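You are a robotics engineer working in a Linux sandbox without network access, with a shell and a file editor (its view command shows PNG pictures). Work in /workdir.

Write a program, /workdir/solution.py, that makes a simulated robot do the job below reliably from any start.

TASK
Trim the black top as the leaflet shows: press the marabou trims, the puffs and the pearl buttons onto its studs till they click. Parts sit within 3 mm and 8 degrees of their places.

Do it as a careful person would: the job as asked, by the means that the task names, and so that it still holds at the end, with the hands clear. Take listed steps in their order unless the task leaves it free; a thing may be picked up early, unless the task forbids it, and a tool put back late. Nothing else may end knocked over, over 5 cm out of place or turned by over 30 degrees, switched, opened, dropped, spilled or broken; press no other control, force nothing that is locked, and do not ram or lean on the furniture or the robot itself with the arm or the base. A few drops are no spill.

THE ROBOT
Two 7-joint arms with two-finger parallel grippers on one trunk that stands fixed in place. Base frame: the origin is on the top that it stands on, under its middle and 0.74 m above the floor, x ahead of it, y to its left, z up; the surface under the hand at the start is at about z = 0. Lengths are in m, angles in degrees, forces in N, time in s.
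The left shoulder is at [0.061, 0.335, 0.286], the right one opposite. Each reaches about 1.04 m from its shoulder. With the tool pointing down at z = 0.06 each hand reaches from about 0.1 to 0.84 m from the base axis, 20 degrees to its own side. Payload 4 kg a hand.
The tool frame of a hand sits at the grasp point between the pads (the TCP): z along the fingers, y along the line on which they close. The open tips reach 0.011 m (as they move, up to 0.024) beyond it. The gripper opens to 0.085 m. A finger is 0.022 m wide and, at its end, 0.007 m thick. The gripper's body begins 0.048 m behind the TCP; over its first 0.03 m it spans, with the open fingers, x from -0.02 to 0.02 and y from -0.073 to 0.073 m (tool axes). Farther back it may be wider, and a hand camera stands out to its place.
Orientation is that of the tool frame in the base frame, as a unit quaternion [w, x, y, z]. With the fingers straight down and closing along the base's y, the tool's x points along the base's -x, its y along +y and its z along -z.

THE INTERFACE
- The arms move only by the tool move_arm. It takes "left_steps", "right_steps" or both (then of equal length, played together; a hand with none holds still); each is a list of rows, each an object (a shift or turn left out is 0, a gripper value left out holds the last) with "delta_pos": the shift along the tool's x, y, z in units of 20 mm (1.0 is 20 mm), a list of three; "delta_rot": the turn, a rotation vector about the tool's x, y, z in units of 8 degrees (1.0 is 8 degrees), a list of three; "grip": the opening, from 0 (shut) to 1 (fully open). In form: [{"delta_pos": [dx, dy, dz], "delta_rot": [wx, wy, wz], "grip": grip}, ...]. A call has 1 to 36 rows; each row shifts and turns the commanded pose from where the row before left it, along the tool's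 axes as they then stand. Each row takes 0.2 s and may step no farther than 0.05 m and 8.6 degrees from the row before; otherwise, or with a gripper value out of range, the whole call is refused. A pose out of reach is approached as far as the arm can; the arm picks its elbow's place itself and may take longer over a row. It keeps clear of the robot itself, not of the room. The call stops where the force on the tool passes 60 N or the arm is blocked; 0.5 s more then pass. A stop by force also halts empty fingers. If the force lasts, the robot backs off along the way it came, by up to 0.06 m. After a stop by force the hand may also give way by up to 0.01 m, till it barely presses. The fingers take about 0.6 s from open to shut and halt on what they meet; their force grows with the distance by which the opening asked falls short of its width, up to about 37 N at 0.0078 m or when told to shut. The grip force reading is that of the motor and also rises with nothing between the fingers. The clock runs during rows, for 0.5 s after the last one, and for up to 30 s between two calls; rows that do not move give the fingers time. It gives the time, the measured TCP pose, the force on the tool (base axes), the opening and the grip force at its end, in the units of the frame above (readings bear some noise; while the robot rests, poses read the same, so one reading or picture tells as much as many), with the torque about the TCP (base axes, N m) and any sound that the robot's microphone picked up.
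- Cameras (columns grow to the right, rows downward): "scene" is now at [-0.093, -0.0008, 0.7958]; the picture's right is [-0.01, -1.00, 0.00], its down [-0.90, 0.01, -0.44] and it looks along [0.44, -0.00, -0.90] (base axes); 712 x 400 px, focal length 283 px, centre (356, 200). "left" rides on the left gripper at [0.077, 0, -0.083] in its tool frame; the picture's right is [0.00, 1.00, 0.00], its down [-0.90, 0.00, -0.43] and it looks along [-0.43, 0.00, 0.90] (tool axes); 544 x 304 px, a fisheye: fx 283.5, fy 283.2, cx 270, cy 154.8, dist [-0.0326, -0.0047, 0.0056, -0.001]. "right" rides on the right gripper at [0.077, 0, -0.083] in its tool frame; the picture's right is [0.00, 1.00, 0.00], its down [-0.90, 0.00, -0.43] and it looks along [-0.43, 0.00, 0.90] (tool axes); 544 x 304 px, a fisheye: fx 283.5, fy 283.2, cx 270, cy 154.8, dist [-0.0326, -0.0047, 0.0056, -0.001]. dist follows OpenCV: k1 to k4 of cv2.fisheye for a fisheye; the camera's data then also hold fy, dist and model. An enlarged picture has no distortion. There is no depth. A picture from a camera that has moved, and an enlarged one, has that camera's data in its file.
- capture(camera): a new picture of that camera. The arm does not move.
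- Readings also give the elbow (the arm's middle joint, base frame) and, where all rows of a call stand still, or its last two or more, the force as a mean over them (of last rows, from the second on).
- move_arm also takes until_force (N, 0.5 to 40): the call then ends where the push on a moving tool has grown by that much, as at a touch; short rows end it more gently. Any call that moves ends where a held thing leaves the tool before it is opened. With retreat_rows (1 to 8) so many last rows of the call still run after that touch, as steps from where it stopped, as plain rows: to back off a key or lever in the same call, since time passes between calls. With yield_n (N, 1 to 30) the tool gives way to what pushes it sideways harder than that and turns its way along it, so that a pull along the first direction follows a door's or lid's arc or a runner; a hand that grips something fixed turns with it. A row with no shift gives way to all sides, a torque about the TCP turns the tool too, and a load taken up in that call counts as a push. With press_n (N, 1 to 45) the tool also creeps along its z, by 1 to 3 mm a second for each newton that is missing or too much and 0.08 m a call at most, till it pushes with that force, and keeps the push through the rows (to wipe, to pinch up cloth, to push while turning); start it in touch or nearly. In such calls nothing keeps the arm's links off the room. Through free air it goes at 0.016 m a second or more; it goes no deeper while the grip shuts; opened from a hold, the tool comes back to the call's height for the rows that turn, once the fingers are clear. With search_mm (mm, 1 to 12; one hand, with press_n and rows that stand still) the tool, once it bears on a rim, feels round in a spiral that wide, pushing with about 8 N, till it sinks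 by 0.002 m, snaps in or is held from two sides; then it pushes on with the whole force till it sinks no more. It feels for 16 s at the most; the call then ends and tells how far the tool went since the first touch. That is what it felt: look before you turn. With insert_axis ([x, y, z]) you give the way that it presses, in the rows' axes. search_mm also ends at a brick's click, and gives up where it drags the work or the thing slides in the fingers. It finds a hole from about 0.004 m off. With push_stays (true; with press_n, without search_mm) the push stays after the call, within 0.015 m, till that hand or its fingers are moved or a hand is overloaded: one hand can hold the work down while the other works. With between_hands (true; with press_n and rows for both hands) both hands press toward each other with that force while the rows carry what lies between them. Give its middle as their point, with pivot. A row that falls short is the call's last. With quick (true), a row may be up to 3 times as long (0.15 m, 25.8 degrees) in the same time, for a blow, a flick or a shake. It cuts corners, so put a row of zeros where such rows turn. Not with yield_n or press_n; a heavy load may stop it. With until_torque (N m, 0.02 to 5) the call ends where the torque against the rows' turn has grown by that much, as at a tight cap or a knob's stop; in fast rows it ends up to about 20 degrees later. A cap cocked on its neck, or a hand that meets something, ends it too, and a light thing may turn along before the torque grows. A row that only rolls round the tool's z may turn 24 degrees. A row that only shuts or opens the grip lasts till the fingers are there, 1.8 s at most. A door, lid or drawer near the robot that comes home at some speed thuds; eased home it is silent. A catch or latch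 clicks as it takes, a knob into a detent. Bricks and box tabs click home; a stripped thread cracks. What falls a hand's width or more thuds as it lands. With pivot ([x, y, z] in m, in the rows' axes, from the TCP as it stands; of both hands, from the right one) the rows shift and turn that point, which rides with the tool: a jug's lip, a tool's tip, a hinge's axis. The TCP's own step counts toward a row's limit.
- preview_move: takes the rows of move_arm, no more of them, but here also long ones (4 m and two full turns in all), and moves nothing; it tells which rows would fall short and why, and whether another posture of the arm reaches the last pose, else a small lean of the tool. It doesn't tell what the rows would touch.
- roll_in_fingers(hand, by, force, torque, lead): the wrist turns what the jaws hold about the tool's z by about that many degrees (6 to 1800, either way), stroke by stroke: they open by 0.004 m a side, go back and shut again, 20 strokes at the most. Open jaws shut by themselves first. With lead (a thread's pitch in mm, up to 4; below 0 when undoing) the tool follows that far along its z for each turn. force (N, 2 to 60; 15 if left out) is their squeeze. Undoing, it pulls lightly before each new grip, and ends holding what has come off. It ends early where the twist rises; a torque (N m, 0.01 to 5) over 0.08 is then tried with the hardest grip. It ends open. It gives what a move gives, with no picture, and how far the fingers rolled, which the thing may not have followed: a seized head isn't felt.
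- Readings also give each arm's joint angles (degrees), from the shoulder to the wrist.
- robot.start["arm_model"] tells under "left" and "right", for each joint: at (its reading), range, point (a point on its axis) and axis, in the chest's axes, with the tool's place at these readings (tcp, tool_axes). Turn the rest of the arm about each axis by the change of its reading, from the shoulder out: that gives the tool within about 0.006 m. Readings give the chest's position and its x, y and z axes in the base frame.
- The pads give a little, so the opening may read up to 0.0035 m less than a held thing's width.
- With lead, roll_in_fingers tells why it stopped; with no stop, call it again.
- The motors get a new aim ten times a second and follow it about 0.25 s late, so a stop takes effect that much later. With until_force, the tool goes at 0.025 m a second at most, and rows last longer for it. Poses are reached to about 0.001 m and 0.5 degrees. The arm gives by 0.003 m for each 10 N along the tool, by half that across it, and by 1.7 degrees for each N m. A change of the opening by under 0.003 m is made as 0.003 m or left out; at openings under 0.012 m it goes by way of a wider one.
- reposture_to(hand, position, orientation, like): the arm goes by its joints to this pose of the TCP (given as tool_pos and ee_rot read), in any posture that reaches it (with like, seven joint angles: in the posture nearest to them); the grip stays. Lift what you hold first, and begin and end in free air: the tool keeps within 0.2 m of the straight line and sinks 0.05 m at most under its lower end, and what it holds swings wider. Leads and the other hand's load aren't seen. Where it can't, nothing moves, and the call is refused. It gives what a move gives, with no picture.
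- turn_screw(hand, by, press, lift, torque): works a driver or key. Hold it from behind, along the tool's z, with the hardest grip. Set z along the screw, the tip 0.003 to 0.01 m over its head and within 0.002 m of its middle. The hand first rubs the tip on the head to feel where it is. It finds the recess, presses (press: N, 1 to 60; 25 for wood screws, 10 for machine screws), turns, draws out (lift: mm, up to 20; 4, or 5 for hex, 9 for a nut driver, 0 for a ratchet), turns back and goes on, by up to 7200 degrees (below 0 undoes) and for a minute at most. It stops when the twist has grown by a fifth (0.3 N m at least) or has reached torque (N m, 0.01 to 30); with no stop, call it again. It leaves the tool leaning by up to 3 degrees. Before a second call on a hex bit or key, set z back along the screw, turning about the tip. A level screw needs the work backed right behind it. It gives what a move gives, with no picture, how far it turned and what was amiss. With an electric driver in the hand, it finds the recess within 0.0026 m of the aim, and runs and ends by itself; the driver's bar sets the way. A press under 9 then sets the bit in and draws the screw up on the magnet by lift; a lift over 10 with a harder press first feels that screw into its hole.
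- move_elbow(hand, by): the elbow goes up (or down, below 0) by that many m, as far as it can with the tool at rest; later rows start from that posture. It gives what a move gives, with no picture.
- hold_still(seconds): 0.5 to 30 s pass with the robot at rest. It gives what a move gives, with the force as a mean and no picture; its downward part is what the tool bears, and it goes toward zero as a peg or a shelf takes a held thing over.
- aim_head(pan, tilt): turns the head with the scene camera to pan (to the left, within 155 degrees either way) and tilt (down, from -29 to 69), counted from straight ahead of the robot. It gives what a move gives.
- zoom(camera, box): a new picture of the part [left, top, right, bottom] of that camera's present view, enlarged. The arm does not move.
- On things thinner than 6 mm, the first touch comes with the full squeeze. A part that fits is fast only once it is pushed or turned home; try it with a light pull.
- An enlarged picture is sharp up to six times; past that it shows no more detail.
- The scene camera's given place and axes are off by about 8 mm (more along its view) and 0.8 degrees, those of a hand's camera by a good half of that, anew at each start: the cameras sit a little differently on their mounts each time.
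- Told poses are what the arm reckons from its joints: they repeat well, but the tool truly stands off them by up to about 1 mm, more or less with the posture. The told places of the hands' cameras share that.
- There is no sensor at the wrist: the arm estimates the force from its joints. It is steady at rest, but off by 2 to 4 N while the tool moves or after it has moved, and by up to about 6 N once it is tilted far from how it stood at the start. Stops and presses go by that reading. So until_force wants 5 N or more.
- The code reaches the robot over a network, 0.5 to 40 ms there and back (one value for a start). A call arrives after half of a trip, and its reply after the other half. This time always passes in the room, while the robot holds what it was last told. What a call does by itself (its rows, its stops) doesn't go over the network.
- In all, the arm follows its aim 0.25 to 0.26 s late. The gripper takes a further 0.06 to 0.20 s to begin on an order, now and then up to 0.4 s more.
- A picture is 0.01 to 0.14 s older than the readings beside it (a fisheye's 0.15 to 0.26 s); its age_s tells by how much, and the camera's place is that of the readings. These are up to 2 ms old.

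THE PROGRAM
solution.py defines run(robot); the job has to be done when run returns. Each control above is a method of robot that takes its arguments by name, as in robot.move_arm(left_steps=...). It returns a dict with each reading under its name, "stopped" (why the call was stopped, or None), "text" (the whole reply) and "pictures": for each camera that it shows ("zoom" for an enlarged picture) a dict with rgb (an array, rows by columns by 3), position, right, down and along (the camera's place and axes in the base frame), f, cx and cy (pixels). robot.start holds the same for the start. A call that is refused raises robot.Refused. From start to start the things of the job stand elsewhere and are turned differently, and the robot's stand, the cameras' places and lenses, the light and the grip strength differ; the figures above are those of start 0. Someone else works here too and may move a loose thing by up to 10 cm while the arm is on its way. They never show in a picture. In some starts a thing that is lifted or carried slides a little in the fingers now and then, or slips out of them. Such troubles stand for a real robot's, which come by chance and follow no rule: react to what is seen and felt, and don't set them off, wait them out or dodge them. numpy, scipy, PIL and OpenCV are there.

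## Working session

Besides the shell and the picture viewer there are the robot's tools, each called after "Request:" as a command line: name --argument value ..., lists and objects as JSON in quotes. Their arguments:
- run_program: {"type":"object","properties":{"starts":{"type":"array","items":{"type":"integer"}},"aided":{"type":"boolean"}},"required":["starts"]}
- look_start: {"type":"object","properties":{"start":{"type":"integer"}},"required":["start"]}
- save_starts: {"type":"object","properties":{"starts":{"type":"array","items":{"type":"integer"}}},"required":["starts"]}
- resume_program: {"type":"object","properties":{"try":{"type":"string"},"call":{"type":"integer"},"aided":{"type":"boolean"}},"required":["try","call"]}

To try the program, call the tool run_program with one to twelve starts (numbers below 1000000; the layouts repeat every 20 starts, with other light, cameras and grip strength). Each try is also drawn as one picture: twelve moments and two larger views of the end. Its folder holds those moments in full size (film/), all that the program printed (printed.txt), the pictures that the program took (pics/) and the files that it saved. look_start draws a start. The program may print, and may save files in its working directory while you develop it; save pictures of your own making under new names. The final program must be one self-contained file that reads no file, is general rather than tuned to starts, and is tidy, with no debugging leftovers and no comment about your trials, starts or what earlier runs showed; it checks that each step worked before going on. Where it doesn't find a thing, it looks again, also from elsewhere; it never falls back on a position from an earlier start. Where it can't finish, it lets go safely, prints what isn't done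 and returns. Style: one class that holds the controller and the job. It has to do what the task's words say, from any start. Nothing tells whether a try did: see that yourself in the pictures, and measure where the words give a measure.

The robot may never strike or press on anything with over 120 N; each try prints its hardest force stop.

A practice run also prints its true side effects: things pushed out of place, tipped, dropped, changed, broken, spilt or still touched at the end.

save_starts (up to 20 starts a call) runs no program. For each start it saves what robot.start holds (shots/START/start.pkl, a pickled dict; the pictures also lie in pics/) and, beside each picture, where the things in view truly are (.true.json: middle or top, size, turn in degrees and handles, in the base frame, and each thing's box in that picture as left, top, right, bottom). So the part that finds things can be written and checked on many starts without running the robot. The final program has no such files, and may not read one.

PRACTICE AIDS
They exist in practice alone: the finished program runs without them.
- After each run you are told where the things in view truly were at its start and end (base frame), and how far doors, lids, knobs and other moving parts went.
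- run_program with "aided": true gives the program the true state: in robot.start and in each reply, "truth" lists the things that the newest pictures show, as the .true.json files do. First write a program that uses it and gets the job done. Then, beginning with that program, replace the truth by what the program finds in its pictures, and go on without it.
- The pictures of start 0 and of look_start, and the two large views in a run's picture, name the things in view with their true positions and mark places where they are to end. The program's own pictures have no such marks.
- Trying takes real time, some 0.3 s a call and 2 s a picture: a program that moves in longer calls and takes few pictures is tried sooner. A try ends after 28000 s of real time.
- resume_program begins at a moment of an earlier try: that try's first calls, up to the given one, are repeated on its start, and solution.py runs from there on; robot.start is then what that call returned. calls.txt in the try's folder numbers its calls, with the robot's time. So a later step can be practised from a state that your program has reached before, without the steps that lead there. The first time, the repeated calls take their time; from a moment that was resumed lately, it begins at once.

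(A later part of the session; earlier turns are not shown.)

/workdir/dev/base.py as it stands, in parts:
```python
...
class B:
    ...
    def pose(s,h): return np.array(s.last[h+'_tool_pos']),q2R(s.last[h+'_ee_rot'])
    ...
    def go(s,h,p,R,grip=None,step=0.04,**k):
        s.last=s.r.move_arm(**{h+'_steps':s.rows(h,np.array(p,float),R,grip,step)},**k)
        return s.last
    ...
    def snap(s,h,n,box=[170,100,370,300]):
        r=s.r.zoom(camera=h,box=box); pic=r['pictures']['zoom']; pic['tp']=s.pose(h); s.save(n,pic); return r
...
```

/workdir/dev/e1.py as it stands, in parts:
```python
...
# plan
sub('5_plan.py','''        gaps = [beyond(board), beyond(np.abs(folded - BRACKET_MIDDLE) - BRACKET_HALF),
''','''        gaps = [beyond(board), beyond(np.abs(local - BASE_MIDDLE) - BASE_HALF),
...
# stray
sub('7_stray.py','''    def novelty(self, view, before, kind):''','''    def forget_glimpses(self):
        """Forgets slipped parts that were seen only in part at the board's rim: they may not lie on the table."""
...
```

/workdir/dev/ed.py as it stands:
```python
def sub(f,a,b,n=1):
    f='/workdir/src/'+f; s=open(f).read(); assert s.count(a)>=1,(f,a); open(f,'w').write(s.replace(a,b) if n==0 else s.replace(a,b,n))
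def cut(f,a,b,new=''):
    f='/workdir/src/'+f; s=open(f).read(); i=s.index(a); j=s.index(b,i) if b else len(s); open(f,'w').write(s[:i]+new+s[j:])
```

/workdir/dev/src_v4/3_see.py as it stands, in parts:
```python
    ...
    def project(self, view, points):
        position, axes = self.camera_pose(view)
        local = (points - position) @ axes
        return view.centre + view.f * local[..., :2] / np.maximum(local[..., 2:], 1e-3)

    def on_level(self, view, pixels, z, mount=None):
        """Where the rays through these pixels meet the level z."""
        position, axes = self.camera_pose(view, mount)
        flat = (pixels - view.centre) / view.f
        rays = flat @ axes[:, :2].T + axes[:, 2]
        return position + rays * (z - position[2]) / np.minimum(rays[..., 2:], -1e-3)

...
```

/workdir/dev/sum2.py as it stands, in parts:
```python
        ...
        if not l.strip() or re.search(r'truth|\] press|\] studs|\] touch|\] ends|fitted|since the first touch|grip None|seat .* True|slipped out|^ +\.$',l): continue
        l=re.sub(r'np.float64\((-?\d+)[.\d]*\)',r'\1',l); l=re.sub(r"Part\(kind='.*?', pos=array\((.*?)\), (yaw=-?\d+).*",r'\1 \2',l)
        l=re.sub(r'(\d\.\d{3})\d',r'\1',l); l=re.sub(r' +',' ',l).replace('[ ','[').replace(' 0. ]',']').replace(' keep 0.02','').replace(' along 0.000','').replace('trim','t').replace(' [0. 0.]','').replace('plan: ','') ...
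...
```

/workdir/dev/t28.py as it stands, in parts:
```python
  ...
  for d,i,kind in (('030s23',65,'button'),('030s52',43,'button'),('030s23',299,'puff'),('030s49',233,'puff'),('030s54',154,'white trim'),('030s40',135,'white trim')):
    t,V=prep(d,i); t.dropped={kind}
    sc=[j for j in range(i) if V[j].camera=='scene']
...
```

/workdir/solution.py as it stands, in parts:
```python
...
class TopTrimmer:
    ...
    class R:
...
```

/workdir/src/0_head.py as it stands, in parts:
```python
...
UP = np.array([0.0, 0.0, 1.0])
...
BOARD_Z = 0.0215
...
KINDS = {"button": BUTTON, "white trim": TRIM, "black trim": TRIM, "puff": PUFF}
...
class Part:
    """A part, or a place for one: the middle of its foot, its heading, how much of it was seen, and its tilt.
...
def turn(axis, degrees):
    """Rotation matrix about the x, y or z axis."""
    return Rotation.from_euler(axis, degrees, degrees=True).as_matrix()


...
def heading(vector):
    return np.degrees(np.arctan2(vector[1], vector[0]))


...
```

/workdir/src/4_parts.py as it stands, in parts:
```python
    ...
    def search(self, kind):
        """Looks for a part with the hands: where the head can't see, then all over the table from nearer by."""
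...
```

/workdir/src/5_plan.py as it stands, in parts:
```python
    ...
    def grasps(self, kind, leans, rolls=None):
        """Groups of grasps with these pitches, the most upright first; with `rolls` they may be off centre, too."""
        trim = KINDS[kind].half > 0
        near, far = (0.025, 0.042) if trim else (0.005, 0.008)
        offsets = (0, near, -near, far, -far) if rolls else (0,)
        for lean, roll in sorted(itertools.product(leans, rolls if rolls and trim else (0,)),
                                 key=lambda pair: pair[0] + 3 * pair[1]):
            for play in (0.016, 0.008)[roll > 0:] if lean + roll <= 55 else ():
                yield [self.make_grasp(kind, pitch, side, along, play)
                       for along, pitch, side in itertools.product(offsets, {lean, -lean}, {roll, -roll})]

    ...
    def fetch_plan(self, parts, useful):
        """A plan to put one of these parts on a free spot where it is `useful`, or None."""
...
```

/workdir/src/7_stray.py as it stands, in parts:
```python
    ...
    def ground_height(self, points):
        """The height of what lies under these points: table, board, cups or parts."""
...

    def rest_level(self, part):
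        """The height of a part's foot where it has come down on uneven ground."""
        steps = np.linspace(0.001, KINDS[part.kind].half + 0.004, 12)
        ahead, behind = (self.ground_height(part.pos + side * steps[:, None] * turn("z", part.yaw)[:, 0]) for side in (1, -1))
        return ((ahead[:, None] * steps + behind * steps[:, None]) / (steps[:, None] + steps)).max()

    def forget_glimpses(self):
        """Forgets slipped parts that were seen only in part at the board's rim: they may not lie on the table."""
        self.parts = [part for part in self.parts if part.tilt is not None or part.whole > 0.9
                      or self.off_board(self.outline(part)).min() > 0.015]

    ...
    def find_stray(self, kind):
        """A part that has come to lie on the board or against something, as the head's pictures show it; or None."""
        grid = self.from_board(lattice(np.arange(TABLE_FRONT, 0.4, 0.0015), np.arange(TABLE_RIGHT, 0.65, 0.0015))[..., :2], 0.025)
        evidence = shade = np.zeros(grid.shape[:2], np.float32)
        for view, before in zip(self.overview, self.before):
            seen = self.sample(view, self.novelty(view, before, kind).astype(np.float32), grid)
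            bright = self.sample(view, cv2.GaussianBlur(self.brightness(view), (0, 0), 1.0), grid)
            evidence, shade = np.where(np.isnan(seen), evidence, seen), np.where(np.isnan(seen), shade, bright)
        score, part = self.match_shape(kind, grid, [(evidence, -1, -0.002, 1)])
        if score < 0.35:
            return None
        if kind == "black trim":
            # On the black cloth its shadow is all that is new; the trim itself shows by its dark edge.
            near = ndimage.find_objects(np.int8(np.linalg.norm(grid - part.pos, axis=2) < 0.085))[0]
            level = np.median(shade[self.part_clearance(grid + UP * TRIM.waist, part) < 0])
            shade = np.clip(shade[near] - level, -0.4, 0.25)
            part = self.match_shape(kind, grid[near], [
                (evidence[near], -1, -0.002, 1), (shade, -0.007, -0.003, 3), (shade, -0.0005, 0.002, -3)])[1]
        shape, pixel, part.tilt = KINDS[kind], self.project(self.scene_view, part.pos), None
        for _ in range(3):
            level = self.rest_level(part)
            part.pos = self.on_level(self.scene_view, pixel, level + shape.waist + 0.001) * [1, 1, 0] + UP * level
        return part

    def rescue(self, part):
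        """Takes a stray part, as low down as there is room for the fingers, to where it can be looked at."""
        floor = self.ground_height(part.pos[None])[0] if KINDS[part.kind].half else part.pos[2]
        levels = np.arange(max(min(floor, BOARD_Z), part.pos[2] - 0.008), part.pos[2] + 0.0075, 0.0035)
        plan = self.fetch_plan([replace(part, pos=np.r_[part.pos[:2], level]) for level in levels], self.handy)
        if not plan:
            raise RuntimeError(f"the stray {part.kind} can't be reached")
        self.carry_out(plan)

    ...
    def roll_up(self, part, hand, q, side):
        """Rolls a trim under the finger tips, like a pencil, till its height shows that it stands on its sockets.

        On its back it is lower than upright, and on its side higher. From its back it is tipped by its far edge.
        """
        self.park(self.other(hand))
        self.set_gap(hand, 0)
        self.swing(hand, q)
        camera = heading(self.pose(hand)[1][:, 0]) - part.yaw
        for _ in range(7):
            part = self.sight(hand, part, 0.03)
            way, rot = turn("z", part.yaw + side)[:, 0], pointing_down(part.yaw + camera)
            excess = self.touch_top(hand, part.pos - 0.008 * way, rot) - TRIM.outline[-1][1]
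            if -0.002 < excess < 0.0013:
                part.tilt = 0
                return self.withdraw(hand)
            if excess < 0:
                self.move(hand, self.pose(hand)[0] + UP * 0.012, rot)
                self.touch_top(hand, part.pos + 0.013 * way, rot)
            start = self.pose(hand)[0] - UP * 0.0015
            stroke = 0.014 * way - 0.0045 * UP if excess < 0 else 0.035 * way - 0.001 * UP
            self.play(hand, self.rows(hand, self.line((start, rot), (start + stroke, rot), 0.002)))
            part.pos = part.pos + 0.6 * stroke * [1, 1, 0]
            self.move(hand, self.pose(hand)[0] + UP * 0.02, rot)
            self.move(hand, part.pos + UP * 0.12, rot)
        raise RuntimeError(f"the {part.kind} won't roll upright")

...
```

```bash
cd /workdir/dev; cat > e2.py <<'E'
from ed import *
cut('7_stray.py','    def rest_level','    def forget_glimpses','''    def rest_line(self, part):
        """The height and the slope of a part's foot where it has come down on uneven ground."""
        steps = np.linspace(0.001, KINDS[part.kind].half + 0.004, 12)[:, None]
        reach = steps * turn("z", part.yaw)[:, 0]
        ahead, behind = self.ground_height(part.pos + reach)[:, None], self.ground_height(part.pos - reach)
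        slopes = (ahead - behind) / (steps + steps.T)
        levels = ahead - slopes * steps
        return levels.max(), slopes.flat[levels.argmax()]

''')
cut('7_stray.py','        shape, pixel, part.tilt','    def rescue','''        shape, sides = KINDS[kind], np.array([1, -1])
        pixels = self.project(self.scene_view, part.pos + np.outer(sides * shape.half, turn("z", part.yaw)[:, 0]))
        for _ in range(3):
            level, slope = self.rest_line(part)
            heights = level + sides[:, None] * slope * shape.half + shape.waist + 0.001
            ends = self.on_level(self.scene_view, pixels, heights)
            part = Part(kind, np.r_[ends.mean(axis=0)[:2], level], heading(ends[0] - ends[1]), tilt=None)
        return part

''')
cut('7_stray.py','        floor = self.ground_height','        plan = self.fetch_plan([replace','''        lowest = max(min(part.pos[2], BOARD_Z), part.pos[2] - 0.008) - 0.007 * (len(self.misses) % 2)
        levels = np.arange(max(lowest, 0), part.pos[2] + 0.0075, 0.0035)
''')
sub('5_plan.py','''            for play in (0.016, 0.008)[roll > 0:] if lean + roll <= 55 else ():
''','''            plays = (0.008,) if roll else (0.03, 0.016, 0.008) if self.astray and not trim else (0.016, 0.008)
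            for play in plays if lean + roll <= 55 else ():
''')
sub('7_stray.py','part.pos - 0.008 * way, rot)','part.pos - 0.004 * way, rot)')
sub('7_stray.py','else 0.035 * way - 0.001 * UP','else 0.022 * way - 0.001 * UP')
sub('7_stray.py','for _ in range(7):','for _ in range(9):')
E
python3 e2.py; sed -i 's/t.dropped={kind}/t.dropped={kind}; t.astray=True/' t28.py; python3 t28.py | tail -18 | sed 's/np.float64//g'; cd ..; sh dev/build.sh dev/aid_10.py
```

```text
   score 1.0
030s23 Part(kind='button', pos=array([ 0.3441, -0.2196,  0.    ]), yaw=(0.0), whole=1.0, tilt=None) [([0.347, -0.22, 0.007], 114.0, 180)]
   plan right [ 0.3441 -0.2196  0.    ] [0. 0.] [0.005 0.    0.026] 270.0 [ 0.4263 -0.3199  0.    ] 0.02
   score 0.99
030s52 Part(kind='button', pos=array([ 0.5028, -0.2176,  0.    ]), yaw=(0.0), whole=1.0, tilt=None) [([0.495, -0.218, 0.01], 0.0, 90)]
   plan right [ 0.5028 -0.2176  0.    ] [-17.   0.] [0.0106 0.     0.0282] 270.0 [ 0.4068 -0.3595  0.    ] 0.02
   score 0.93
030s23 Part(kind='puff', pos=array([0.4205, 0.0579, 0.0215]), yaw=(0.0), whole=1.0, tilt=None) [([0.414, 0.058, 0.037], 86.0, 90)]
   plan left [0.4205 0.0579 0.0215] [0. 0.] [ 0.    -0.     0.029] -179.99999999999997 [0.3464 0.2801 0.    ] 0.02
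   score 0.88
030s49 Part(kind='puff', pos=array([0.5158, 0.0567, 0.0215]), yaw=(0.0), whole=1.0, tilt=None) [([0.523, 0.057, 0.033], 115.0, 180)]
   plan left [0.5158 0.0567 0.0215] [0. 0.] [ 0.    -0.     0.029] -165.00000000000003 [0.4468 0.2802 0.    ] 0.02
   score 0.94
030s54 Part(kind='white trim', pos=array([0.4331, 0.2582, 0.0179]), yaw=(131.27709494505825), whole=1.0, tilt=None) [([0.426, 0.261, 0.028], -49.0, 156)]
   plan left [0.4331 0.2582 0.0179] [0. 0.] [ 0.     -0.      0.0275] -48.722905054941684 [0.4367 0.3298 0.    ] 0.02
   score 0.98
030s40 Part(kind='white trim', pos=array([0.3603, 0.1057, 0.0194]), yaw=(121.49234799549929), whole=1.0, tilt=None) [([0.36, 0.109, 0.024], -54.0, 21)]
   plan left [0.3603 0.1057 0.0194] [0. 0.] [ 0.     -0.      0.0275] -58.50765200450073 [0.3964 0.18   0.    ] 0.02
```

Request:
run_program --starts '[0,3,7,12]' --aided true

```text
start 0: the program ran to its end; ended at 3076 s after 1956 calls; force stops 0; side effects: none; picture: runs/031_start0/film.png
truly, at the start (base frame, m): marabou trim middle [0.488, 0.183, 0.01], turned -113.0 degrees; marabou trim middle [0.209, 0.356, 0.01], turned -85.0 degrees; marabou trim middle [0.073, 0.143, 0.01], turned -21.0 degrees; marabou trim middle [0.253, -0.394, 0.01], turned -121.0 degrees; marabou trim middle [0.404, -0.474, 0.01], turned -160.0 degrees; marabou trim middle [0.422, -0.353, 0.01], turned 3.0 degrees; marabou puff middle [0.574, 0.28, 0.014], turned 133.0 degrees; marabou puff middle [0.57, 0.178, 0.014], turned -155.0 degrees; pearl button middle [0.354, -0.411, 0.007], turned 139.0 degrees; pearl button middle [0.492, -0.41, 0.007], turned 142.0 degrees; pearl button middle [0.638, -0.393, 0.007], turned -49.0 degrees; trimming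 leaflet middle [0.594, -0.1, 0.133], turned -90.0 degrees
truly, at the end (base frame, m): marabou trim middle [0.38, 0.239, 0.01], turned -110.0 degrees; marabou trim middle [0.47, -0.493, 0.01], turned 5.0 degrees; marabou trim middle [0.073, 0.143, 0.01], turned -21.0 degrees; marabou trim middle [0.451, 0.376, 0.01], turned 149.0 degrees; marabou trim middle [0.329, -0.509, 0.01], turned -161.0 degrees; marabou trim middle [0.336, -0.583, 0.011], turned -87.0 degrees; marabou puff middle [0.574, 0.28, 0.014], turned 133.0 degrees; marabou puff middle [0.57, 0.178, 0.014], turned -155.0 degrees; pearl button middle [0.354, -0.411, 0.007], turned 139.0 degrees; pearl button middle [0.492, -0.41, 0.007], turned 142.0 degrees
.7
[3076.2 s] the black trim won't roll upright
                                                                                                                                                                                                                                                                                                                                                                                                                                                                                                                                                                                                                                                                                                                                                                                                                                                                                                                                                                                                                                                                                                                                                                                                                                                                                                                                                                                                                                                                                                                                                                                                                                                                             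                                                                                                                                                                                                                                                                                                                                                                                                                                                                                                                                                                                                                                                                                                                                                                                                                                                                     .

start 3: the program ran to its end; ended at 1746 s after 1092 calls; force stops 0; side effects: none; picture: runs/031_start3/film.png
truly, at the start (base frame, m): marabou trim middle [0.331, 0.443, 0.01], turned 166.0 degrees; marabou trim middle [0.416, 0.33, 0.01], turned -89.0 degrees; marabou trim middle [0.049, 0.205, 0.01], turned -31.0 degrees; marabou trim middle [0.167, -0.313, 0.01], turned 48.0 degrees; marabou trim middle [0.346, -0.343, 0.01], turned -99.0 degrees; marabou trim middle [0.549, -0.355, 0.01], turned -59.0 degrees; marabou puff middle [0.217, 0.302, 0.014], turned -25.0 degrees; marabou puff middle [0.473, 0.277, 0.014], turned -137.0 degrees; pearl button middle [0.297, -0.358, 0.007], turned -170.0 degrees; pearl button middle [0.451, -0.343, 0.007], turned -84.0 degrees; pearl button middle [0.218, -0.418, 0.007], turned -49.0 degrees; trimming leaflet middle [0.539, 0.004, 0.133], turned -91.0 degrees
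truly, at the end (base frame, m): 
3]
[1744.3 s] TOP 18.6
[1744.3 s] TOP 18.6
DONE
                                                                                                                                                                                                                                                                                                                                                                                                                                                                                                                                                                                                                                                                                                                                                                                                                                                                                                                                                                                                                                                                                                                                                                                                                                                                                                                                                                                                                                                                                                                                                                                                                                                                                                                                                                                                                                                                                                                                                                                                                                                                                                                                                                                                                                                                                                                                                                                                            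                                                                                                                                      .

start 7: the program ran to its end; ended at 2414 s after 1563 calls; force stops 0; side effects: none; picture: runs/031_start7/film.png
truly, at the start (base frame, m): marabou trim middle [0.237, 0.399, 0.01], turned -175.0 degrees; marabou trim middle [0.539, 0.43, 0.01], turned 62.0 degrees; marabou trim middle [0.51, 0.303, 0.01], turned -76.0 degrees; marabou trim middle [0.19, -0.423, 0.01], turned 125.0 degrees; marabou trim middle [0.546, -0.342, 0.01], turned 96.0 degrees; marabou trim middle [0.194, -0.306, 0.01], turned -143.0 degrees; marabou puff middle [0.349, 0.347, 0.014], turned 47.0 degrees; marabou puff middle [0.331, 0.273, 0.014], turned -75.0 degrees; pearl button middle [0.303, -0.308, 0.007], turned 137.0 degrees; pearl button middle [0.409, -0.356, 0.007], turned -45.0 degrees; pearl button middle [0.346, -0.304, 0.007], turned -97.0 degrees; trimming leaflet middle [0.541, -0.007, 0.133], turned -91.0 degrees
truly, at the end (base frame, m): marabou trim middle [0.237, 0.399, 0.01], turned -175.0 degrees; marabou trim middle [0.365, 0.467, 0.01], turned 64.0 degrees; marabou trim middle [0.427, 0.357, 0.01], turned -119.0 degrees; marabou trim middle [0.427, -0.482, 0.01], turned -103.0 degrees; marabou trim middle [0.359, -0.417, 0.01], turned 137.0 degrees; marabou trim middle [0.194, -0.306, 0.01], turned -143.0 degrees; marabou puff middle [0.333, 0.35, 0.014], turned 49.0 degrees; marabou puff middle [0.331, 0.273, 0.014], turned -75.0 degrees; pearl button middle [0.303, -0.308, 0.007], turned 137.0 degrees; pearl button middle [0.408, -0.355, 0.007], turned -45.0 degrees; pearl button middle [0.346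, -0.304, 0.007], turned -97.0 degrees
2]
[2413.4 s] TOP 18.8
[2413.4 s] TOP 18.8
DONE
                                                                                                                                                                                                                                                                                                                                                                                                                                                                                                                                                                                                                                                                                                                                                                                                                                                                                                                                                                                                                                                                                                                                                                                                                                                                                                                                                                                                                                                                                                                                                                                                                                                                                                                                                                                                                                                                                                                                                                                                                                                                                                                                                                                                                                                                                                                                                                                                         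                                                                                                                                         .

start 12: the program ran to its end; ended at 2828 s after 1872 calls; force stops 0; side effects: none; picture: runs/031_start12/film.png
truly, at the start (base frame, m): marabou trim middle [0.348, 0.388, 0.01], turned -173.0 degrees; marabou trim middle [0.481, 0.316, 0.01], turned -110.0 degrees; marabou trim middle [0.167, 0.224, 0.01], turned -156.0 degrees; marabou trim middle [0.6, -0.461, 0.01], turned -47.0 degrees; marabou trim middle [0.402, -0.276, 0.01], turned -145.0 degrees; marabou trim middle [0.256, -0.301, 0.01], turned -114.0 degrees; marabou puff middle [0.683, 0.26, 0.014], turned -87.0 degrees; marabou puff middle [0.402, 0.282, 0.014], turned -156.0 degrees; pearl button middle [0.574, -0.324, 0.007], turned 61.0 degrees; pearl button middle [0.61, -0.255, 0.007], turned 75.0 degrees; pearl button middle [0.408, -0.348, 0.007], turned 99.0 degrees; trimming leaflet middle [0.643, 0.004, 0.133], turned -92.0 degrees
truly, at the end (base frame, m): 
 s] the black trim isn't seen where it lay
DONE
                                                                                                                                                                                                                                                                                                                                                                                                                                                                                                                                                                                                                                                                                                                                                                                                                                                                                                                                                                                                                                                                                                                                                                                                                                                               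                                                                                                                                                                                                                                                                                                                                                                                                                                                                                                                                                                                                                                                                                                                                                                                                                                                                                                                                                                                                                                                                                                                                                                                                                                                                                   .
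```

```bash
cd /workdir; cat > dev/sumroll.py <<'E'
import sys,glob,re
for d in sorted(glob.glob(f'/workdir/runs/{sys.argv[1]}_start*')):
    print('##',d[-8:]); last=None
    for l in open(d+'/printed.txt'):
        l=l.strip()
        if l==last: continue
        last=l
        if 'TOPPLED' in l: print('\nT:',end=' ')
        elif ' TOP ' in l: print(l.split('TOP ')[1],end=' ')
        elif 'SIGHT' in l:
            m=re.search(r'true \[\(\[.*?\], \S+, (\d+)',l); print(f"<{m.group(1) if m else '?'}>",end=' ')
        elif 'DONE' in l: print('DONE',end=' ')
        elif 'plan:' in l: print('fetch',end=' ')
        elif re.search("isn't|won't|STOP|no room|slipped|Trace",l): print('!'+l[-22:]+'!',end=' ')
    print()
E
python3 dev/sumroll.py 031 | cut -c1-520
```

```text
## 1_start0
fetch <0> <0> 
T: <180> 14.7 14.5 <135> 21.6 <180> 14.5 14.5 <135> 21.5 <90> 21.8 <0> 18.6 DONE fetch <0> <0> 
T: <180> 14.6 14.6 <135> 21.7 <?> 14.7 14.5 <135> 21.5 <?> 14.8 14.8 <135> 21.8 <180> 14.5 14.8 <135> 21.5 <180> 14.6 14.7 !rim won't roll upright! <135> 21.6 <?> 14.7 14.7 <180> 14.8 14.7 <135> 21.6 <90> 21.9 <180> 14.7 14.6 <135> 21.7 <180> 14.7 14.8 <135> 21.6 !rim won't roll upright! <?> 14.6 14.5 <135> 21.8 <180> 14.6 14.8 <135> 21.7 <180> 14.7 14.5 <135> 21.6 <180> 14.6 14.5 <135> 21.7 <?> 14.5 14.7 !rim won't roll upright! <135> 21.6 <180> 14.6 14.6 <135> 21.7 <?> 14.7 14.7 <135> 21.8 <180> 14.7 14.6 <180> 1
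T: <180> 14.6 14.5 <135> 21.7 <?> 14.7 14.9 <135> 21.5 <180> 14.7 14.7 <135> 21.5 <90> 22.0 <180> 14.5 14.8 <135> 21.7 !rim won't roll upright! <180> 14.8 14.6 <135> 21.7 <?> 14.4 14.9 <135> 21.6 <90> 21.8 <180> 14.7 14.7 <135> 21.7 <?> 14.7 14.6 <135> 21.5 !rim won't roll upright! <180> 14.7 14.5 <135> 21.7 <180> 14.6 14.9 <135> 21.5 <?> 14.6 14.6 <135> 21.5 <?> 14.6 14.7 <135> 21.8 <180> 14.6 14.7 !rim won't roll upright! <135> 21.9 <180> 14.6 14.6 <135> 21.5 <180> 14.6 14.7 <135> 21.6 <90> 22.0 <0> 18.8 DONE fet
T: <180> 14.5 14.6 <135> 21.6 <?> 14.5 14.4 <135> 21.4 <?> 14.6 14.4 <135> 21.5 <?> 14.5 14.5 <135> 21.3 <180> 14.4 14.5 !rim won't roll upright! <135> 21.4 <?> 14.6 14.4 <135> 21.5 <90> 21.8 !sn't seen where it lay! <180> 14.5 14.3 <135> 21.7 <90> 21.8 <180> 14.6 14.6 <135> 21.4 <?> 14.6 14.6 <135> 21.4 <90> 21.8 <180> 14.6 14.5 !rim won't roll upright! <135> 21.1 <90> 21.8 <0> 18.7 DONE fetch <0> <0> 
T: <180> 14.7 14.7 <135> 21.5 <180> 14.6 14.6 <135> 21.9 <?> 14.6 14.6 <135> 21.4 <180> 14.6 14.5 <135> 21.7 <90> 22.0 !rim won't roll upright! <?> 14.5 14.6 <135> 21.6 <?> 14.5 14.6 <135> 21.6 <?> 14.7 14.8 <135> 21.8 <180> 14.4 14.8 <135> 21.6 <180> 14.7 14.9 !rim won't roll upright! <135> 21.5 <?> 14.6 14.8 <135> 21.5 <?> 14.4 14.6 <135> 21.6 <180> 14.6 14.5 <135> 21.6 <180> 14.7 14.5 <135> 21.6 !rim won't roll upright! <180> 14.8 14.7 <135> 21.6 <?> 14.6 14.5 <135> 21.7 <180> 14.6 14.7 <135> 21.7 <180> 14.5 14.
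## _start12
<0> 
T: fetch !sn't seen where it lay! <180> 14.7 14.7 <135> 21.8 <180> 14.8 14.8 <135> 21.7 <90> 22.0 <180> 14.7 14.7 <135> 21.6 <90> 21.9 <?> 14.6 14.8 !rim won't roll upright! <135> 21.7 <90> 21.9 <180> 15.0 14.7 <135> 21.8 <180> 14.6 14.7 <135> 21.7 <?> 14.7 14.6 <135> 21.8 <?> 14.6 14.8 !rim won't roll upright! <135> 21.9 <180> 14.6 14.8 <135> 21.7 <?> 14.7 14.7 <135> 21.7 <180> 14.8 14.7 <135> 21.8 <180> 14.7 14.8 <135> 21.6 !rim won't roll upright! <?> 14.6 14.8 <135> 21.7 <157> 14.7 14.7 <135> 21.8 <180> 14.8 14
T: <180> 14.8 14.8 <135> 21.7 <?> 14.6 14.7 <135> 21.7 <180> 14.9 14.8 <135> 21.8 <180> 14.6 14.9 <135> 21.7 <?> 14.8 14.8 !rim won't roll upright! <180> 14.8 14.8 <135> 22.0 <180> 14.7 14.6 <135> 21.5 <90> 21.8 <180> 14.7 14.8 <135> 21.6 <180> 14.8 14.9 <135> 21.8 !rim won't roll upright! <135> 21.7 <90> 21.9 <180> 14.9 14.7 <135> 21.8 <90> 22.2 <180> 14.8 14.6 <135> 21.7 <180> 14.8 14.7 <135> 21.8 !rim won't roll upright! <?> 21.9 <?> 14.7 14.9 <?> 21.6 <?> 14.7 14.6 <?> 21.7 <?> 14.8 14.8 <?> 21.6 <?> 14.6 14.9 
T: <?> 14.5 14.5 <?> 21.2 <?> 21.6 <?> 14.5 14.3 <?> 21.5 <?> 21.6 <?> 18.5 DONE fetch <?> <?> 
T: <?> 14.6 14.6 <?> 21.7 <?> 14.5 14.5 <?> 21.7 <?> 14.7 14.7 <?> 21.8 <?> 14.8 14.6 <?> 21.5 <?> 14.7 14.7 !rim won't roll upright! <?> 21.8 <?> 14.5 14.7 <?> 21.5 <?> 14.6 14.5 <?> 21.5 <?> 14.5 14.6 <?> 21.7 <?> 14.8 14.6 <?> 21.7 !rim won't roll upright! <?> 14.6 14.5 <?> 21.8 <?> 14.5 14.8 <?> 21.5 <?> 14.8 14.6 <?> 21.6 <?> 14.6 14.8 <?> 21.7 <?> 14.6 14.7 !rim won't roll upright! <?> 21.6 <?> 14.5 14.5 <?> 21.5 <?> 14.8 14.5 <?> 21.5 <?> 14.6 14.7 <?> 21.6 <?> 14.7 14.6 <?> 21.7 !rim won't roll upright! <?>
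T: <?> 14.3 14.4 <?> 21.5 <?> 14.5 14.3 <?> 21.4 <?> 21.6 <?> 14.5 14.4 <?> 21.4 <?> 14.5 14.4 <?> 21.3 !rim won't roll upright! <?> 21.7 <?> 14.7 14.7 <?> 21.6 <?> 14.7 14.6 <?> 21.5 <?> 14.8 14.5 <?> 21.7 <?> 14.6 14.5 <?> 21.6 !rim won't roll upright! <?> 21.7 <?> 21.5 <?> 14.4 14.4 <?> 21.3 <?> 21.8 <?> 14.5 14.4 <?> 21.5 <?> 21.5 <?> 18.6 fetch !sn't seen where it lay! DONE 
## 1_start3
fetch <0> !ped out of the fingers! fetch <0> <0> 
T: <180> 14.6 14.6 <135> 21.5 <180> 14.6 14.4 <135> 21.6 <?> 14.4 14.6 <135> 21.5 <180> 14.8 14.6 <135> 21.5 <?> 14.8 14.5 !rim won't roll upright! <135> 21.6 <180> 14.6 14.4 <135> 21.6 <180> 14.5 14.5 <135> 21.6 <90> 21.7 <?> 14.6 14.7 <135> 21.6 <?> 14.5 14.6 !rim won't roll upright! <135> 21.3 <?> 14.6 14.7 <135> 21.5 <?> 14.3 14.6 <135> 21.4 <?> 14.6 14.6 <135> 21.4 <180> 14.4 14.3 <135> 21.5 !rim won't roll upright! <180> 14.7 14.6 <135> 21.6 <180> 14.5 14.7 <135> 21.6 <?> 14.5 14.5 <135> 21.5 <180> 14.3 14.5 
T: <?> 14.5 14.6 <?> 21.8 <?> 14.7 14.5 <?> 21.5 <?> 14.5 14.7 <?> 21.6 <?> 14.7 14.6 <?> 21.6 <?> 14.5 14.5 !rim won't roll upright! <?> 21.6 <?> 14.6 14.6 <?> 21.5 <?> 14.6 14.6 <?> 21.5 <?> 21.8 <?> 18.7 DONE <?> 
T: <?> 21.7 <?> 18.7 DONE fetch <?> <?> 
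T: <?> 22.9 <?> 14.6 14.7 <?> 21.6 <?> 14.7 14.8 <?> 21.8 <?> 14.7 14.7 <?> 21.6 <?> 14.9 14.9 <?> 21.6 !rim won't roll upright! <?> 14.7 14.6 <?> 21.6 <?> 14.8 14.7 <?> 21.5 <?> 14.7 14.6 <?> 21.8 <?> 14.8 14.6 <?> 21.7 <?> 22.0 !rim won't roll upright! <?> 18.6 DONE 
## 1_start7
fetch <0> <0> 
T: <?> 14.6 14.6 <135> 21.7 <?> 14.7 14.8 <135> 21.8 <?> 14.9 14.6 <135> 21.7 <90> 22.0 <0> 18.8 DONE fetch <0> <0> 
T: <180> 14.8 14.9 <135> 21.7 <180> 14.7 14.5 <135> 21.8 <180> 14.7 14.8 <180> 14.4 14.5 <?> 14.7 14.6 <135> 21.3 <90> 21.9 !rim won't roll upright! !sn't seen where it lay! <?> 14.7 14.5 <135> 21.7 <180> 14.6 14.7 <135> 21.7 <180> 14.6 14.7 <135> 21.7 <180> 14.7 14.3 <135> 21.6 <180> 14.4 14.7 !rim won't roll upright! <135> 21.7 <180> 14.7 14.8 <135> 21.8 <90> 21.8 <?> 14.5 14.5 <135> 21.7 <180> 14.6 14.7 <135> 21.7 <90> 21.7 !rim won't roll upright! <0> 19.2 DONE <0> 
T: <?> 14.9 14.8 <135> 21.8 <180> 14.6 14.7 <135> 21.7 <180> 14.7 14.8 <135> 21.8 <?> 14.6 14.8 <135> 21.6 <?> 14.6 14.7 !rim won't roll upright! <135> 21.7 <180> 14.9 14.5 <135> 21.8 <180> 14.5 14.7 <135> 21.8 <180> 14.6 14.5 <135> 21.5 <90> 21.8 <180> 14.6 14.5 !rim won't roll upright! <135> 21.8 <?> 14.6 14.7 <135> 21.8 <?> 14.7 14.6 <135> 21.5 <90> 21.9 <?> 14.6 14.8 <135> 21.6 <90> 21.7 !rim won't roll upright! <?> 14.9 14.6 <180> 14.6 14.5 <135> 21.7 <?> 14.6 14.7 <135> 21.7 <90> 22.0 !sn't seen where it lay!
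T: <180> 14.6 14.3 <135> 21.6 <90> 21.5 <180> 14.4 14.6 <135> 21.5 <180> 14.6 14.6 <135> 21.7 <?> 14.4 14.5 <180> 14.4 14.4 !rim won't roll upright! <180> 14.8 14.6 <135> 21.5 <?> 14.5 14.6 <135> 21.7 <180> 14.5 14.6 <135> 21.5 <180> 14.5 14.4 <135> 21.7 <?> 14.6 14.4 !rim won't roll upright! <135> 21.5 <180> 14.6 14.7 <135> 21.5 <?> 14.8 14.3 <135> 21.3 <90> 21.7 <180> 14.6 14.4 <135> 21.5 <?> 14.3 14.4 !rim won't roll upright! fetch <0> fetch <135> <0> 18.6 fetch <135> <135> 
T: <180> 14.6 14.5 <135> 21.7 <180> 14.8 14.4 <135> 21.6 <90> 21.8 <?> 14.6 14.4 <135> 21.4 <180> 14.6 14.5 <135> 21.7 !rim won't roll upright! <?> 14.6 14.7 <135> 21.5 <180> 14.5 14.6 <135> 21.5 <90> 21.6 <180> 14.6 14.7 <135> 21.6 <180> 14.7 14.7 <135> 21.4 !rim won't roll upright! <180> 14.6 14.5 <135> 21.6 <?> 14.6 14.5 <135> 21.6 <?> 14.7 14.5 <135> 21.7 <90> 21.8 <0> 18.8 DONE 
```

```bash
cd /workdir; python3 dev/sumroll.py 024 | cut -c1-330 | head -24; grep -n -m12 -A14 TOPPLED runs/031_start0/printed.txt | grep -v truth | sed -n 1,40p | cut -c1-200
```

```text
## 4_start0
fetch <0> <0> 
T: <180> 14.6 14.5 <?> 14.4 14.6 <180> 14.5 14.5 <180> 14.5 14.5 !rim won't roll upright! <180> 14.5 14.7 <180> 14.6 14.4 <180> 14.4 14.6 <?> 14.6 14.6 !rim won't roll upright! <180> 14.5 14.4 <180> 14.4 14.6 <180> 14.4 14.4 <180> 14.4 14.4 !rim won't roll upright! <180> 14.5 14.5 <?> 14.4 14.5 <180> 14.4 14.6 <?> 14.6 14.3 !rim
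T: <180> 14.7 14.6 <135> 21.6 <0> 18.8 <0> 18.7 DONE <0> 
T: <180> 14.5 14.7 <135> 21.7 <0> 18.7 DONE <0> 
T: <?> 14.7 14.7 <135> 21.7 <22> 22.1 <18> 21.9 !rim won't roll upright! !sn't seen where it lay! DONE fetch <0> <0> 
T: <54> 22.8 <180> 14.8 14.8 <180> 14.7 14.7 <135> 21.6 !rim won't roll upright! <0> 18.7 DONE fetch <0> <0> 
T: <180> 14.7 14.5 <180> 14.7 14.7 <135> 21.7 <0> 18.8 fetch !sn't seen where it lay! fetch <0> fetch <0> <0> 18.9 <0> 19.0 DONE 
## _start11
<0> !n't get the white trim! <0> 
T: <180> 14.9 14.9 <135> 21.7 <0> 18.8 DONE <0> 
T: <?> 15.0 14.9 <135> 21.7 <180> 14.8 14.8 <135> 21.9 !rim won't roll upright! !sn't seen where it lay! DONE fetch <0> <0> 
T: <180> 14.6 14.7 <180> 14.7 14.8 <180> 14.6 14.8 <180> 14.8 14.7 !rim won't roll upright! <180> 14.9 14.8 <135> 21.8 <0> 18.8 DONE <0> 
T: <?> 14.7 14.9 <?> 14.6 14.8 <135> 21.3 <23> 22.1 !rim won't roll upright! <17> 21.4 <0> 19.0 DONE fetch <0> <0> 
T: <54> 22.9 <180> 14.7 14.7 <135> 21.7 <0> 19.0 DONE 
## 4_start5
fetch <0> <0> 
T: <54> 23.0 <180> 14.5 14.7 <135> 21.7 <54> 22.6 !rim won't roll upright! <0> 18.8 DONE <0> 
T: <?> 14.6 14.7 <180> 14.6 14.4 <?> 14.7 14.7 <135> 21.6 !rim won't roll upright! <32> 18.8 DONE <0> 
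T: <180> 14.2 14.2 <135> 21.3 <0> 18.7 fetch !sn't seen where it lay! fetch !sn't seen where it lay! fetch !sn't seen where it lay! fetch !sn't seen where it lay! fetch !sn't seen where it lay! <0> 
T: <55> 22.9 <180> 14.5 14.8 <135> 21.7 <0> 18.8 DONE fetch <0> <0> 
T: <180> 14.6 14.7 <135> 22.0 <0> 19.0 DONE <0> 
T: <?> 14.7 14.5 <135> 21.7 <0> 19.1 DONE 
## 4_start7
13:TOPPLED
14-[ 145.9 s] SIGHT #18 [0.4066 0.2302 0.    ] yaw 69 moved [-28.  11.   0.] true [([0.409, 0.229, 0.01], -111.0, 180)]
15-[ 151.3 s] touch [-0.2  0.4  5.7] F [-0.7, -0.4, -0.4]
16-[ 152.6 s] touch [-0.  -0.1  5.7] F [-0.3, -0.3, -0.8]
17-[ 152.6 s] TOP 14.7
18-[ 152.6 s] TOP 14.7
19-[ 158.2 s] touch [0.2 0.1 5.6] F [-0.8, -0.9, 4.2]
20-[ 159.5 s] touch [0.3 0.  5.5] F [-0.7, -0.7, 0.8]
21-[ 159.5 s] TOP 14.5
22-[ 159.5 s] TOP 14.5
23-[ 164.6 s] SIGHT #19 [0.4018 0.2316 0.    ] yaw 70 moved [ 3. -2.  0.] true [([0.403, 0.231, 0.01], -110.0, 135)]
24-[ 168.7 s] touch [ 1.1  0.2 12.6] F [-0.1, -0.8, -0.2]
25-[ 169.9 s] touch [ 1.3 -0.1 12.6] F [-0.8, 0.1, -0.5]
26-[ 169.9 s] TOP 21.6
27-[ 169.9 s] TOP 21.6
--
64:TOPPLED
65-[ 310.9 s] SIGHT #27 [ 0.4721 -0.5139  0.    ] yaw 366 moved [-3. 26.  0.] true [([0.473, -0.515, 0.01], 6.0, 180)]
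66-[ 316.5 s] touch [-0.2  0.3  5.6] F [-0.9, -0.7, 0.8]
67-[ 317.7 s] touch [-0.1  0.3  5.6] F [-1.2, -0.7, 1.1]
68-[ 317.7 s] TOP 14.6
69-[ 317.7 s] TOP 14.6
70-[ 323.4 s] touch [ 0.1 -0.1  5.7] F [-0.6, 0.4, 0.2]
71-[ 324.9 s] touch [ 0.2 -0.2  5.6] F [-1.6, -1.1, -0.5]
72-[ 324.9 s] TOP 14.6
73-[ 324.9 s] TOP 14.6
74-[ 329.8 s] SIGHT #28 [ 0.4732 -0.5226  0.    ] yaw 366 moved [ 0. -0.  0.] true [([0.474, -0.522, 0.01], 6.0, 135)]
75-[ 334.0 s] touch [ 0.6 -0.3 12.7] F [-1.4, -0.1, -1.1]
76-[ 335.2 s] touch [ 0.7 -0.3 12.7] F [-1.1, -0.2, -0.3]
77-[ 335.2 s] TOP 21.7
78-[ 335.2 s] TOP 21.7
--
461:TOPPLED
462-[1218.5 s] SIGHT #88 [ 0.3466 -0.5575  0.    ] yaw 20 moved [-10.  24.   0.] true [([0.347, -0.557, 0.01], -160.0, 180)]
463-[1224.0 s] touch [ 0.2 -0.1  5.6] F [-0.9, 1.2, -0.7]
464-[1225.2 s] touch [ 0.4 -0.2  5.6] F [-0.1, 0.9, -0.7]
465-[1225.2 s] TOP 14.6
466-[1225.2 s] TOP 14.6
467-[1230.9 s] touch [ 0.8 -0.3  5.5] F [-0.2, 0.7, -1.4]
468-[1232.1 s] touch [ 0.9 -0.3  5.5] F [-0.1, 0.8, -0.9]
```

```bash
cd /workdir; cat dev/base.py | head -50; awk '$0~/16[0-9]\.[0-9]|17[0-5]\.[0-9]/' runs/031_start0/calls.txt | head -14 | cut -c1-150
```

```text
import numpy as np, cv2, pickle
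from scipy.spatial.transform import Rotation as Rot
def q2R(q): return Rot.from_quat([q[1],q[2],q[3],q[0]]).as_matrix()
def down(yaw=0.0):
    return Rot.from_euler('z',yaw,degrees=True).as_matrix()@np.diag([-1.,1,-1])
class B:
    def __init__(s,robot):
        s.r=robot; s.last=robot.start; s.n=0
    def pose(s,h): return np.array(s.last[h+'_tool_pos']),q2R(s.last[h+'_ee_rot'])
    def rows(s,h,p,R,grip=None,step=0.04):
        p0,R0=s.pose(h)
        rv=Rot.from_matrix(R0.T@R).as_rotvec()
        n=int(max(1,np.ceil(np.linalg.norm(p-p0)/step),np.ceil(np.degrees(np.linalg.norm(rv))/8)))
        out=[]
        for i in range(n):
            Ri=R0@Rot.from_rotvec(rv*i/n).as_matrix()
            row={'delta_pos':(Ri.T@(p-p0)/n/0.02).tolist(),'delta_rot':(np.degrees(rv)/n/8).tolist()}
            if grip is not None: row['grip']=grip
            out.append(row)
        return out
    def go(s,h,p,R,grip=None,step=0.04,**k):
        s.last=s.r.move_arm(**{h+'_steps':s.rows(h,np.array(p,float),R,grip,step)},**k)
        return s.last
    def save(s,name,pic):
        cv2.imwrite(name+'.png',pic['rgb'][...,::-1]); pickle.dump(pic,open(name+'.pkl','wb'))
    def js(s,h,t=''):
        L=s.last; print(t,L[h+'_tool_pos'],'F',L[h+'_wrist_force'],'T',L[h+'_ft_torque'],'gap',L[h+'_finger_gap'],L[h+'_grip_force'],'t',L['t'],[l[:150] for l in L['text'].split('\n') if not any(l.startswith(k) for k in('left','right','t:','chest','head','stops so'))])
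    def snap(s,h,n,box=[170,100,370,300]):
        r=s.r.zoom(camera=h,box=box); pic=r['pictures']['zoom']; pic['tp']=s.pose(h); s.save(n,pic); return r
    def tr(s,name,near,r=None):
        for t in (r or s.last).get('truth',[]):
            if name in t['name'] and np.linalg.norm(np.array(t['centre'][:2])-near[:2])<0.05: print('   truth',t['centre'],t['yaw'],t['tilt'],t['foot_top_z'],{k:v for k,v in t.items() if k not in('name','centre','yaw','tilt','foot_top_z','size','box')})
76 161.6 s move_arm
77 162.3 s move_arm
78 163.6 s move_arm
79 164.6 s hold_still
80 164.6 s zoom
81 165.8 s move_arm
82 168.7 s move_arm
83 169.9 s move_arm
84 172.8 s move_arm
85 173.6 s move_arm
86 174.5 s move_arm
87 175.5 s hold_still
88 175.5 s zoom
715 1166.0 s reposture_to
```

```bash
cd /workdir; cat dev/base.py > solution.py; cat >> solution.py <<'E'
def run(robot):
    np.set_printoptions(precision=1,suppress=True)
    b=B(robot); h='left'; p,R=b.pose(h); c=np.array([.4025,.2312,0]); way=np.array([-.94,.342,0]); UP=np.array([0,0,1.])
    def show(tag):
        r=b.snap(h,'s'+tag,[120,40,420,300]); p=b.pose(h)[0]; F=np.array(b.last[h+'_wrist_force'])
        x=[t for t in r.get('truth') or [] if np.linalg.norm(np.array(t['centre'])-c)<.05]
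        print(tag,'finger',round((p-c)@way*1000,1),round(p[2]*1000-24,1),'F',round(F@way,1),F[2],x and (round((x[0]['centre']-c)@way*1000,1),x[0]['centre'][2],x[0]['tilt']))
    b.go(h,c-.004*way+UP*.05,R)
    s=c-.004*way+UP*(.024+.0216); b.go(h,s,R,step=.002); show('t')
    for i in range(10):
        b.go(h,s+way*.002*(i+1)-UP*.0016,R); show(str(i))
E
```

```text
(no output)
```

Request:
resume_program --try "031_start0" --call 80 --aided true

```text
start 0: the program ran to its end; ended at 174 s after 23 calls; force stops 0; side effects: trim neck is still touched; picture: runs/032_start0/film.png
truly, at the start (base frame, m): marabou trim middle [0.488, 0.183, 0.01], turned -113.0 degrees; marabou trim middle [0.209, 0.356, 0.01], turned -85.0 degrees; marabou trim middle [0.073, 0.143, 0.01], turned -21.0 degrees; marabou trim middle [0.253, -0.394, 0.01], turned -121.0 degrees; marabou trim middle [0.404, -0.474, 0.01], turned -160.0 degrees; marabou trim middle [0.422, -0.353, 0.01], turned 3.0 degrees; marabou puff middle [0.574, 0.28, 0.014], turned 133.0 degrees; marabou puff middle [0.57, 0.178, 0.014], turned -155.0 degrees; pearl button middle [0.354, -0.411, 0.007], turned 139.0 degrees; pearl button middle [0.492, -0.41, 0.007], turned 142.0 degrees; pearl button middle [0.638, -0.393, 0.007], turned -49.0 degrees; trimming leaflet middle [0.594, -0.1, 0.133], turned -90.0 degrees
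truly, at the end (base frame, m): marabou trim middle [0.394, 0.234, 0.011], turned -110.0 degrees; marabou trim middle [0.209, 0.356, 0.01], turned -85.0 degrees; marabou trim middle [0.073, 0.143, 0.01], turned -21.0 degrees; marabou trim middle [0.253, -0.394, 0.01], turned -121.0 degrees; marabou trim middle [0.404, -0.474, 0.01], turned -160.0 degrees; marabou trim middle [0.422, -0.353, 0.01], turned 3.0 degrees; marabou puff middle [0.574, 0.28, 0.014], turned 133.0 degrees; marabou puff middle [0.57, 0.178, 0.014], turned -155.0 degrees; pearl button middle [0.354, -0.411, 0.007], turned 139.0 degrees; pearl button middle [0.492, -0.41, 0.007], turned 142.0 degrees; pearl button middle [0.638, -0.393, 0.007], turned -49.0 degrees; trimming leaflet middle [0.594, -0.1, 0.133], turned -90.0 degrees
t finger -3.7 22.2 F -0.3 -0.3 (np.float64(-0.5), 0.01, 135)
0 finger -4.1 21.3 F -1.7 4.0 (np.float64(-0.5), 0.01, 135)
1 finger -0.9 22.6 F -2.7 6.8 (np.float64(1.7), 0.011, 127)
2 finger 0.5 22.7 F -3.5 12.9 (np.float64(1.7), 0.011, 123)
3 finger 3.6 23.2 F -0.9 20.5 (np.float64(3.6), 0.011, 115)
4 finger 11.1 22.3 F 8.0 29.2 (np.float64(7.1), 0.011, 95)
5 finger 1.1 22.6 F -5.2 26.8 (np.float64(1.7), 0.011, 124)
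6 finger 14.0 21.4 F 5.0 39.2 (np.float64(8.9), 0.011, 90)
7 finger 13.0 21.7 F 7.7 43.6 (np.float64(8.0), 0.011, 91)
8 finger 13.4 21.6 F 7.3 46.3 (np.float64(8.9), 0.011, 90)
9 finger 14.1 21.6 F 5.2 51.0 (np.float64(8.9), 0.011, 90)
```

```bash
cd /workdir; cat dev/base.py > solution.py; cat >> solution.py <<'E'
def run(robot):
    np.set_printoptions(precision=1,suppress=True)
    b=B(robot); h='left'; p,R=b.pose(h); c=np.array([.4018,.2316,0]); way=np.array([-.94,.342,0]); UP=np.array([0,0,1.])
    def show(tag):
        r=b.snap(h,'s'+tag,[120,40,420,300]); p=b.pose(h)[0]; F=np.array(b.last[h+'_wrist_force'])
        x=[t for t in r.get('truth') or [] if np.linalg.norm(np.array(t['centre'])-c)<.05]
        print(tag,'finger',round((p-c)@way*1000,1),round(p[2]*1000-24,1),'F',round(F@way,1),F[2],x and (float(round((x[0]['centre']-c)@way*1000,1)),x[0]['centre'][2],x[0]['tilt']))
    def rel(d,n=1): b.last=robot.move_arm(left_steps=[{'delta_pos':(R.T@d/n/.02).tolist()}]*n)
    b.go(h,c-.004*way+UP*.054,R)
    for k in range(2): b.go(h,c-.004*way+UP*.033,R,step=.001,until_force=5); show('t')
    rel(-UP*.0015); show('d')
    for i in range(11):
        rel(way*.002-UP*.0001); show(str(i))
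    rel(UP*.02); show('u')
E
```

```text
(no output)
```

Request:
resume_program --try "031_start0" --call 80 --aided true

```text
start 0: the program ran to its end; ended at 180 s after 31 calls; force stops 0; side effects: none; picture: runs/033_start0/film.png
truly, at the start (base frame, m): marabou trim middle [0.488, 0.183, 0.01], turned -113.0 degrees; marabou trim middle [0.209, 0.356, 0.01], turned -85.0 degrees; marabou trim middle [0.073, 0.143, 0.01], turned -21.0 degrees; marabou trim middle [0.253, -0.394, 0.01], turned -121.0 degrees; marabou trim middle [0.404, -0.474, 0.01], turned -160.0 degrees; marabou trim middle [0.422, -0.353, 0.01], turned 3.0 degrees; marabou puff middle [0.574, 0.28, 0.014], turned 133.0 degrees; marabou puff middle [0.57, 0.178, 0.014], turned -155.0 degrees; pearl button middle [0.354, -0.411, 0.007], turned 139.0 degrees; pearl button middle [0.492, -0.41, 0.007], turned 142.0 degrees; pearl button middle [0.638, -0.393, 0.007], turned -49.0 degrees; trimming leaflet middle [0.594, -0.1, 0.133], turned -90.0 degrees
truly, at the end (base frame, m): marabou trim middle [0.41, 0.228, 0.01], turned -110.0 degrees; marabou trim middle [0.209, 0.356, 0.01], turned -85.0 degrees; marabou trim middle [0.073, 0.143, 0.01], turned -21.0 degrees; marabou trim middle [0.253, -0.394, 0.01], turned -121.0 degrees; marabou trim middle [0.404, -0.474, 0.01], turned -160.0 degrees; marabou trim middle [0.422, -0.353, 0.01], turned 3.0 degrees; marabou puff middle [0.574, 0.28, 0.014], turned 133.0 degrees; marabou puff middle [0.57, 0.178, 0.014], turned -155.0 degrees; pearl button middle [0.354, -0.411, 0.007], turned 139.0 degrees; pearl button middle [0.492, -0.41, 0.007], turned 142.0 degrees; pearl button middle [0.638, -0.393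, 0.007], turned -49.0 degrees; trimming leaflet middle [0.594, -0.1, 0.133], turned -90.0 degrees
t finger -5.5 21.4 F -0.7 -0.2 (-1.3, 0.01, 136)
t finger -5.0 21.5 F -0.4 -0.9 (-1.3, 0.01, 135)
d finger -5.6 21.4 F -0.5 1.5 (-1.3, 0.01, 137)
0 finger -4.6 21.6 F -2.3 2.8 (-1.3, 0.01, 135)
1 finger -2.3 22.3 F -2.6 4.1 (-0.1, 0.011, 129)
2 finger -0.5 22.8 F -3.0 5.3 (0.9, 0.011, 125)
3 finger 2.1 23.2 F -2.9 5.9 (1.8, 0.011, 118)
4 finger 3.6 23.3 F -2.3 7.5 (3.1, 0.011, 115)
5 finger 6.9 23.1 F -1.2 7.9 (4.1, 0.011, 107)
6 finger 9.2 22.9 F -0.4 8.5 (6.3, 0.011, 100)
7 finger 12.6 21.9 F 0.6 6.1 (7.2, 0.011, 92)
8 finger 13.3 21.5 F -0.4 6.4 (7.2, 0.011, 90)
9 finger 13.6 21.6 F -3.2 5.3 (8.2, 0.011, 90)
10 finger 14.6 22.1 F -4.8 6.0 (8.2, 0.011, 87)
u finger 18.1 38.6 F 0.2 -2.1 (-8.9, 0.01, 180)
```

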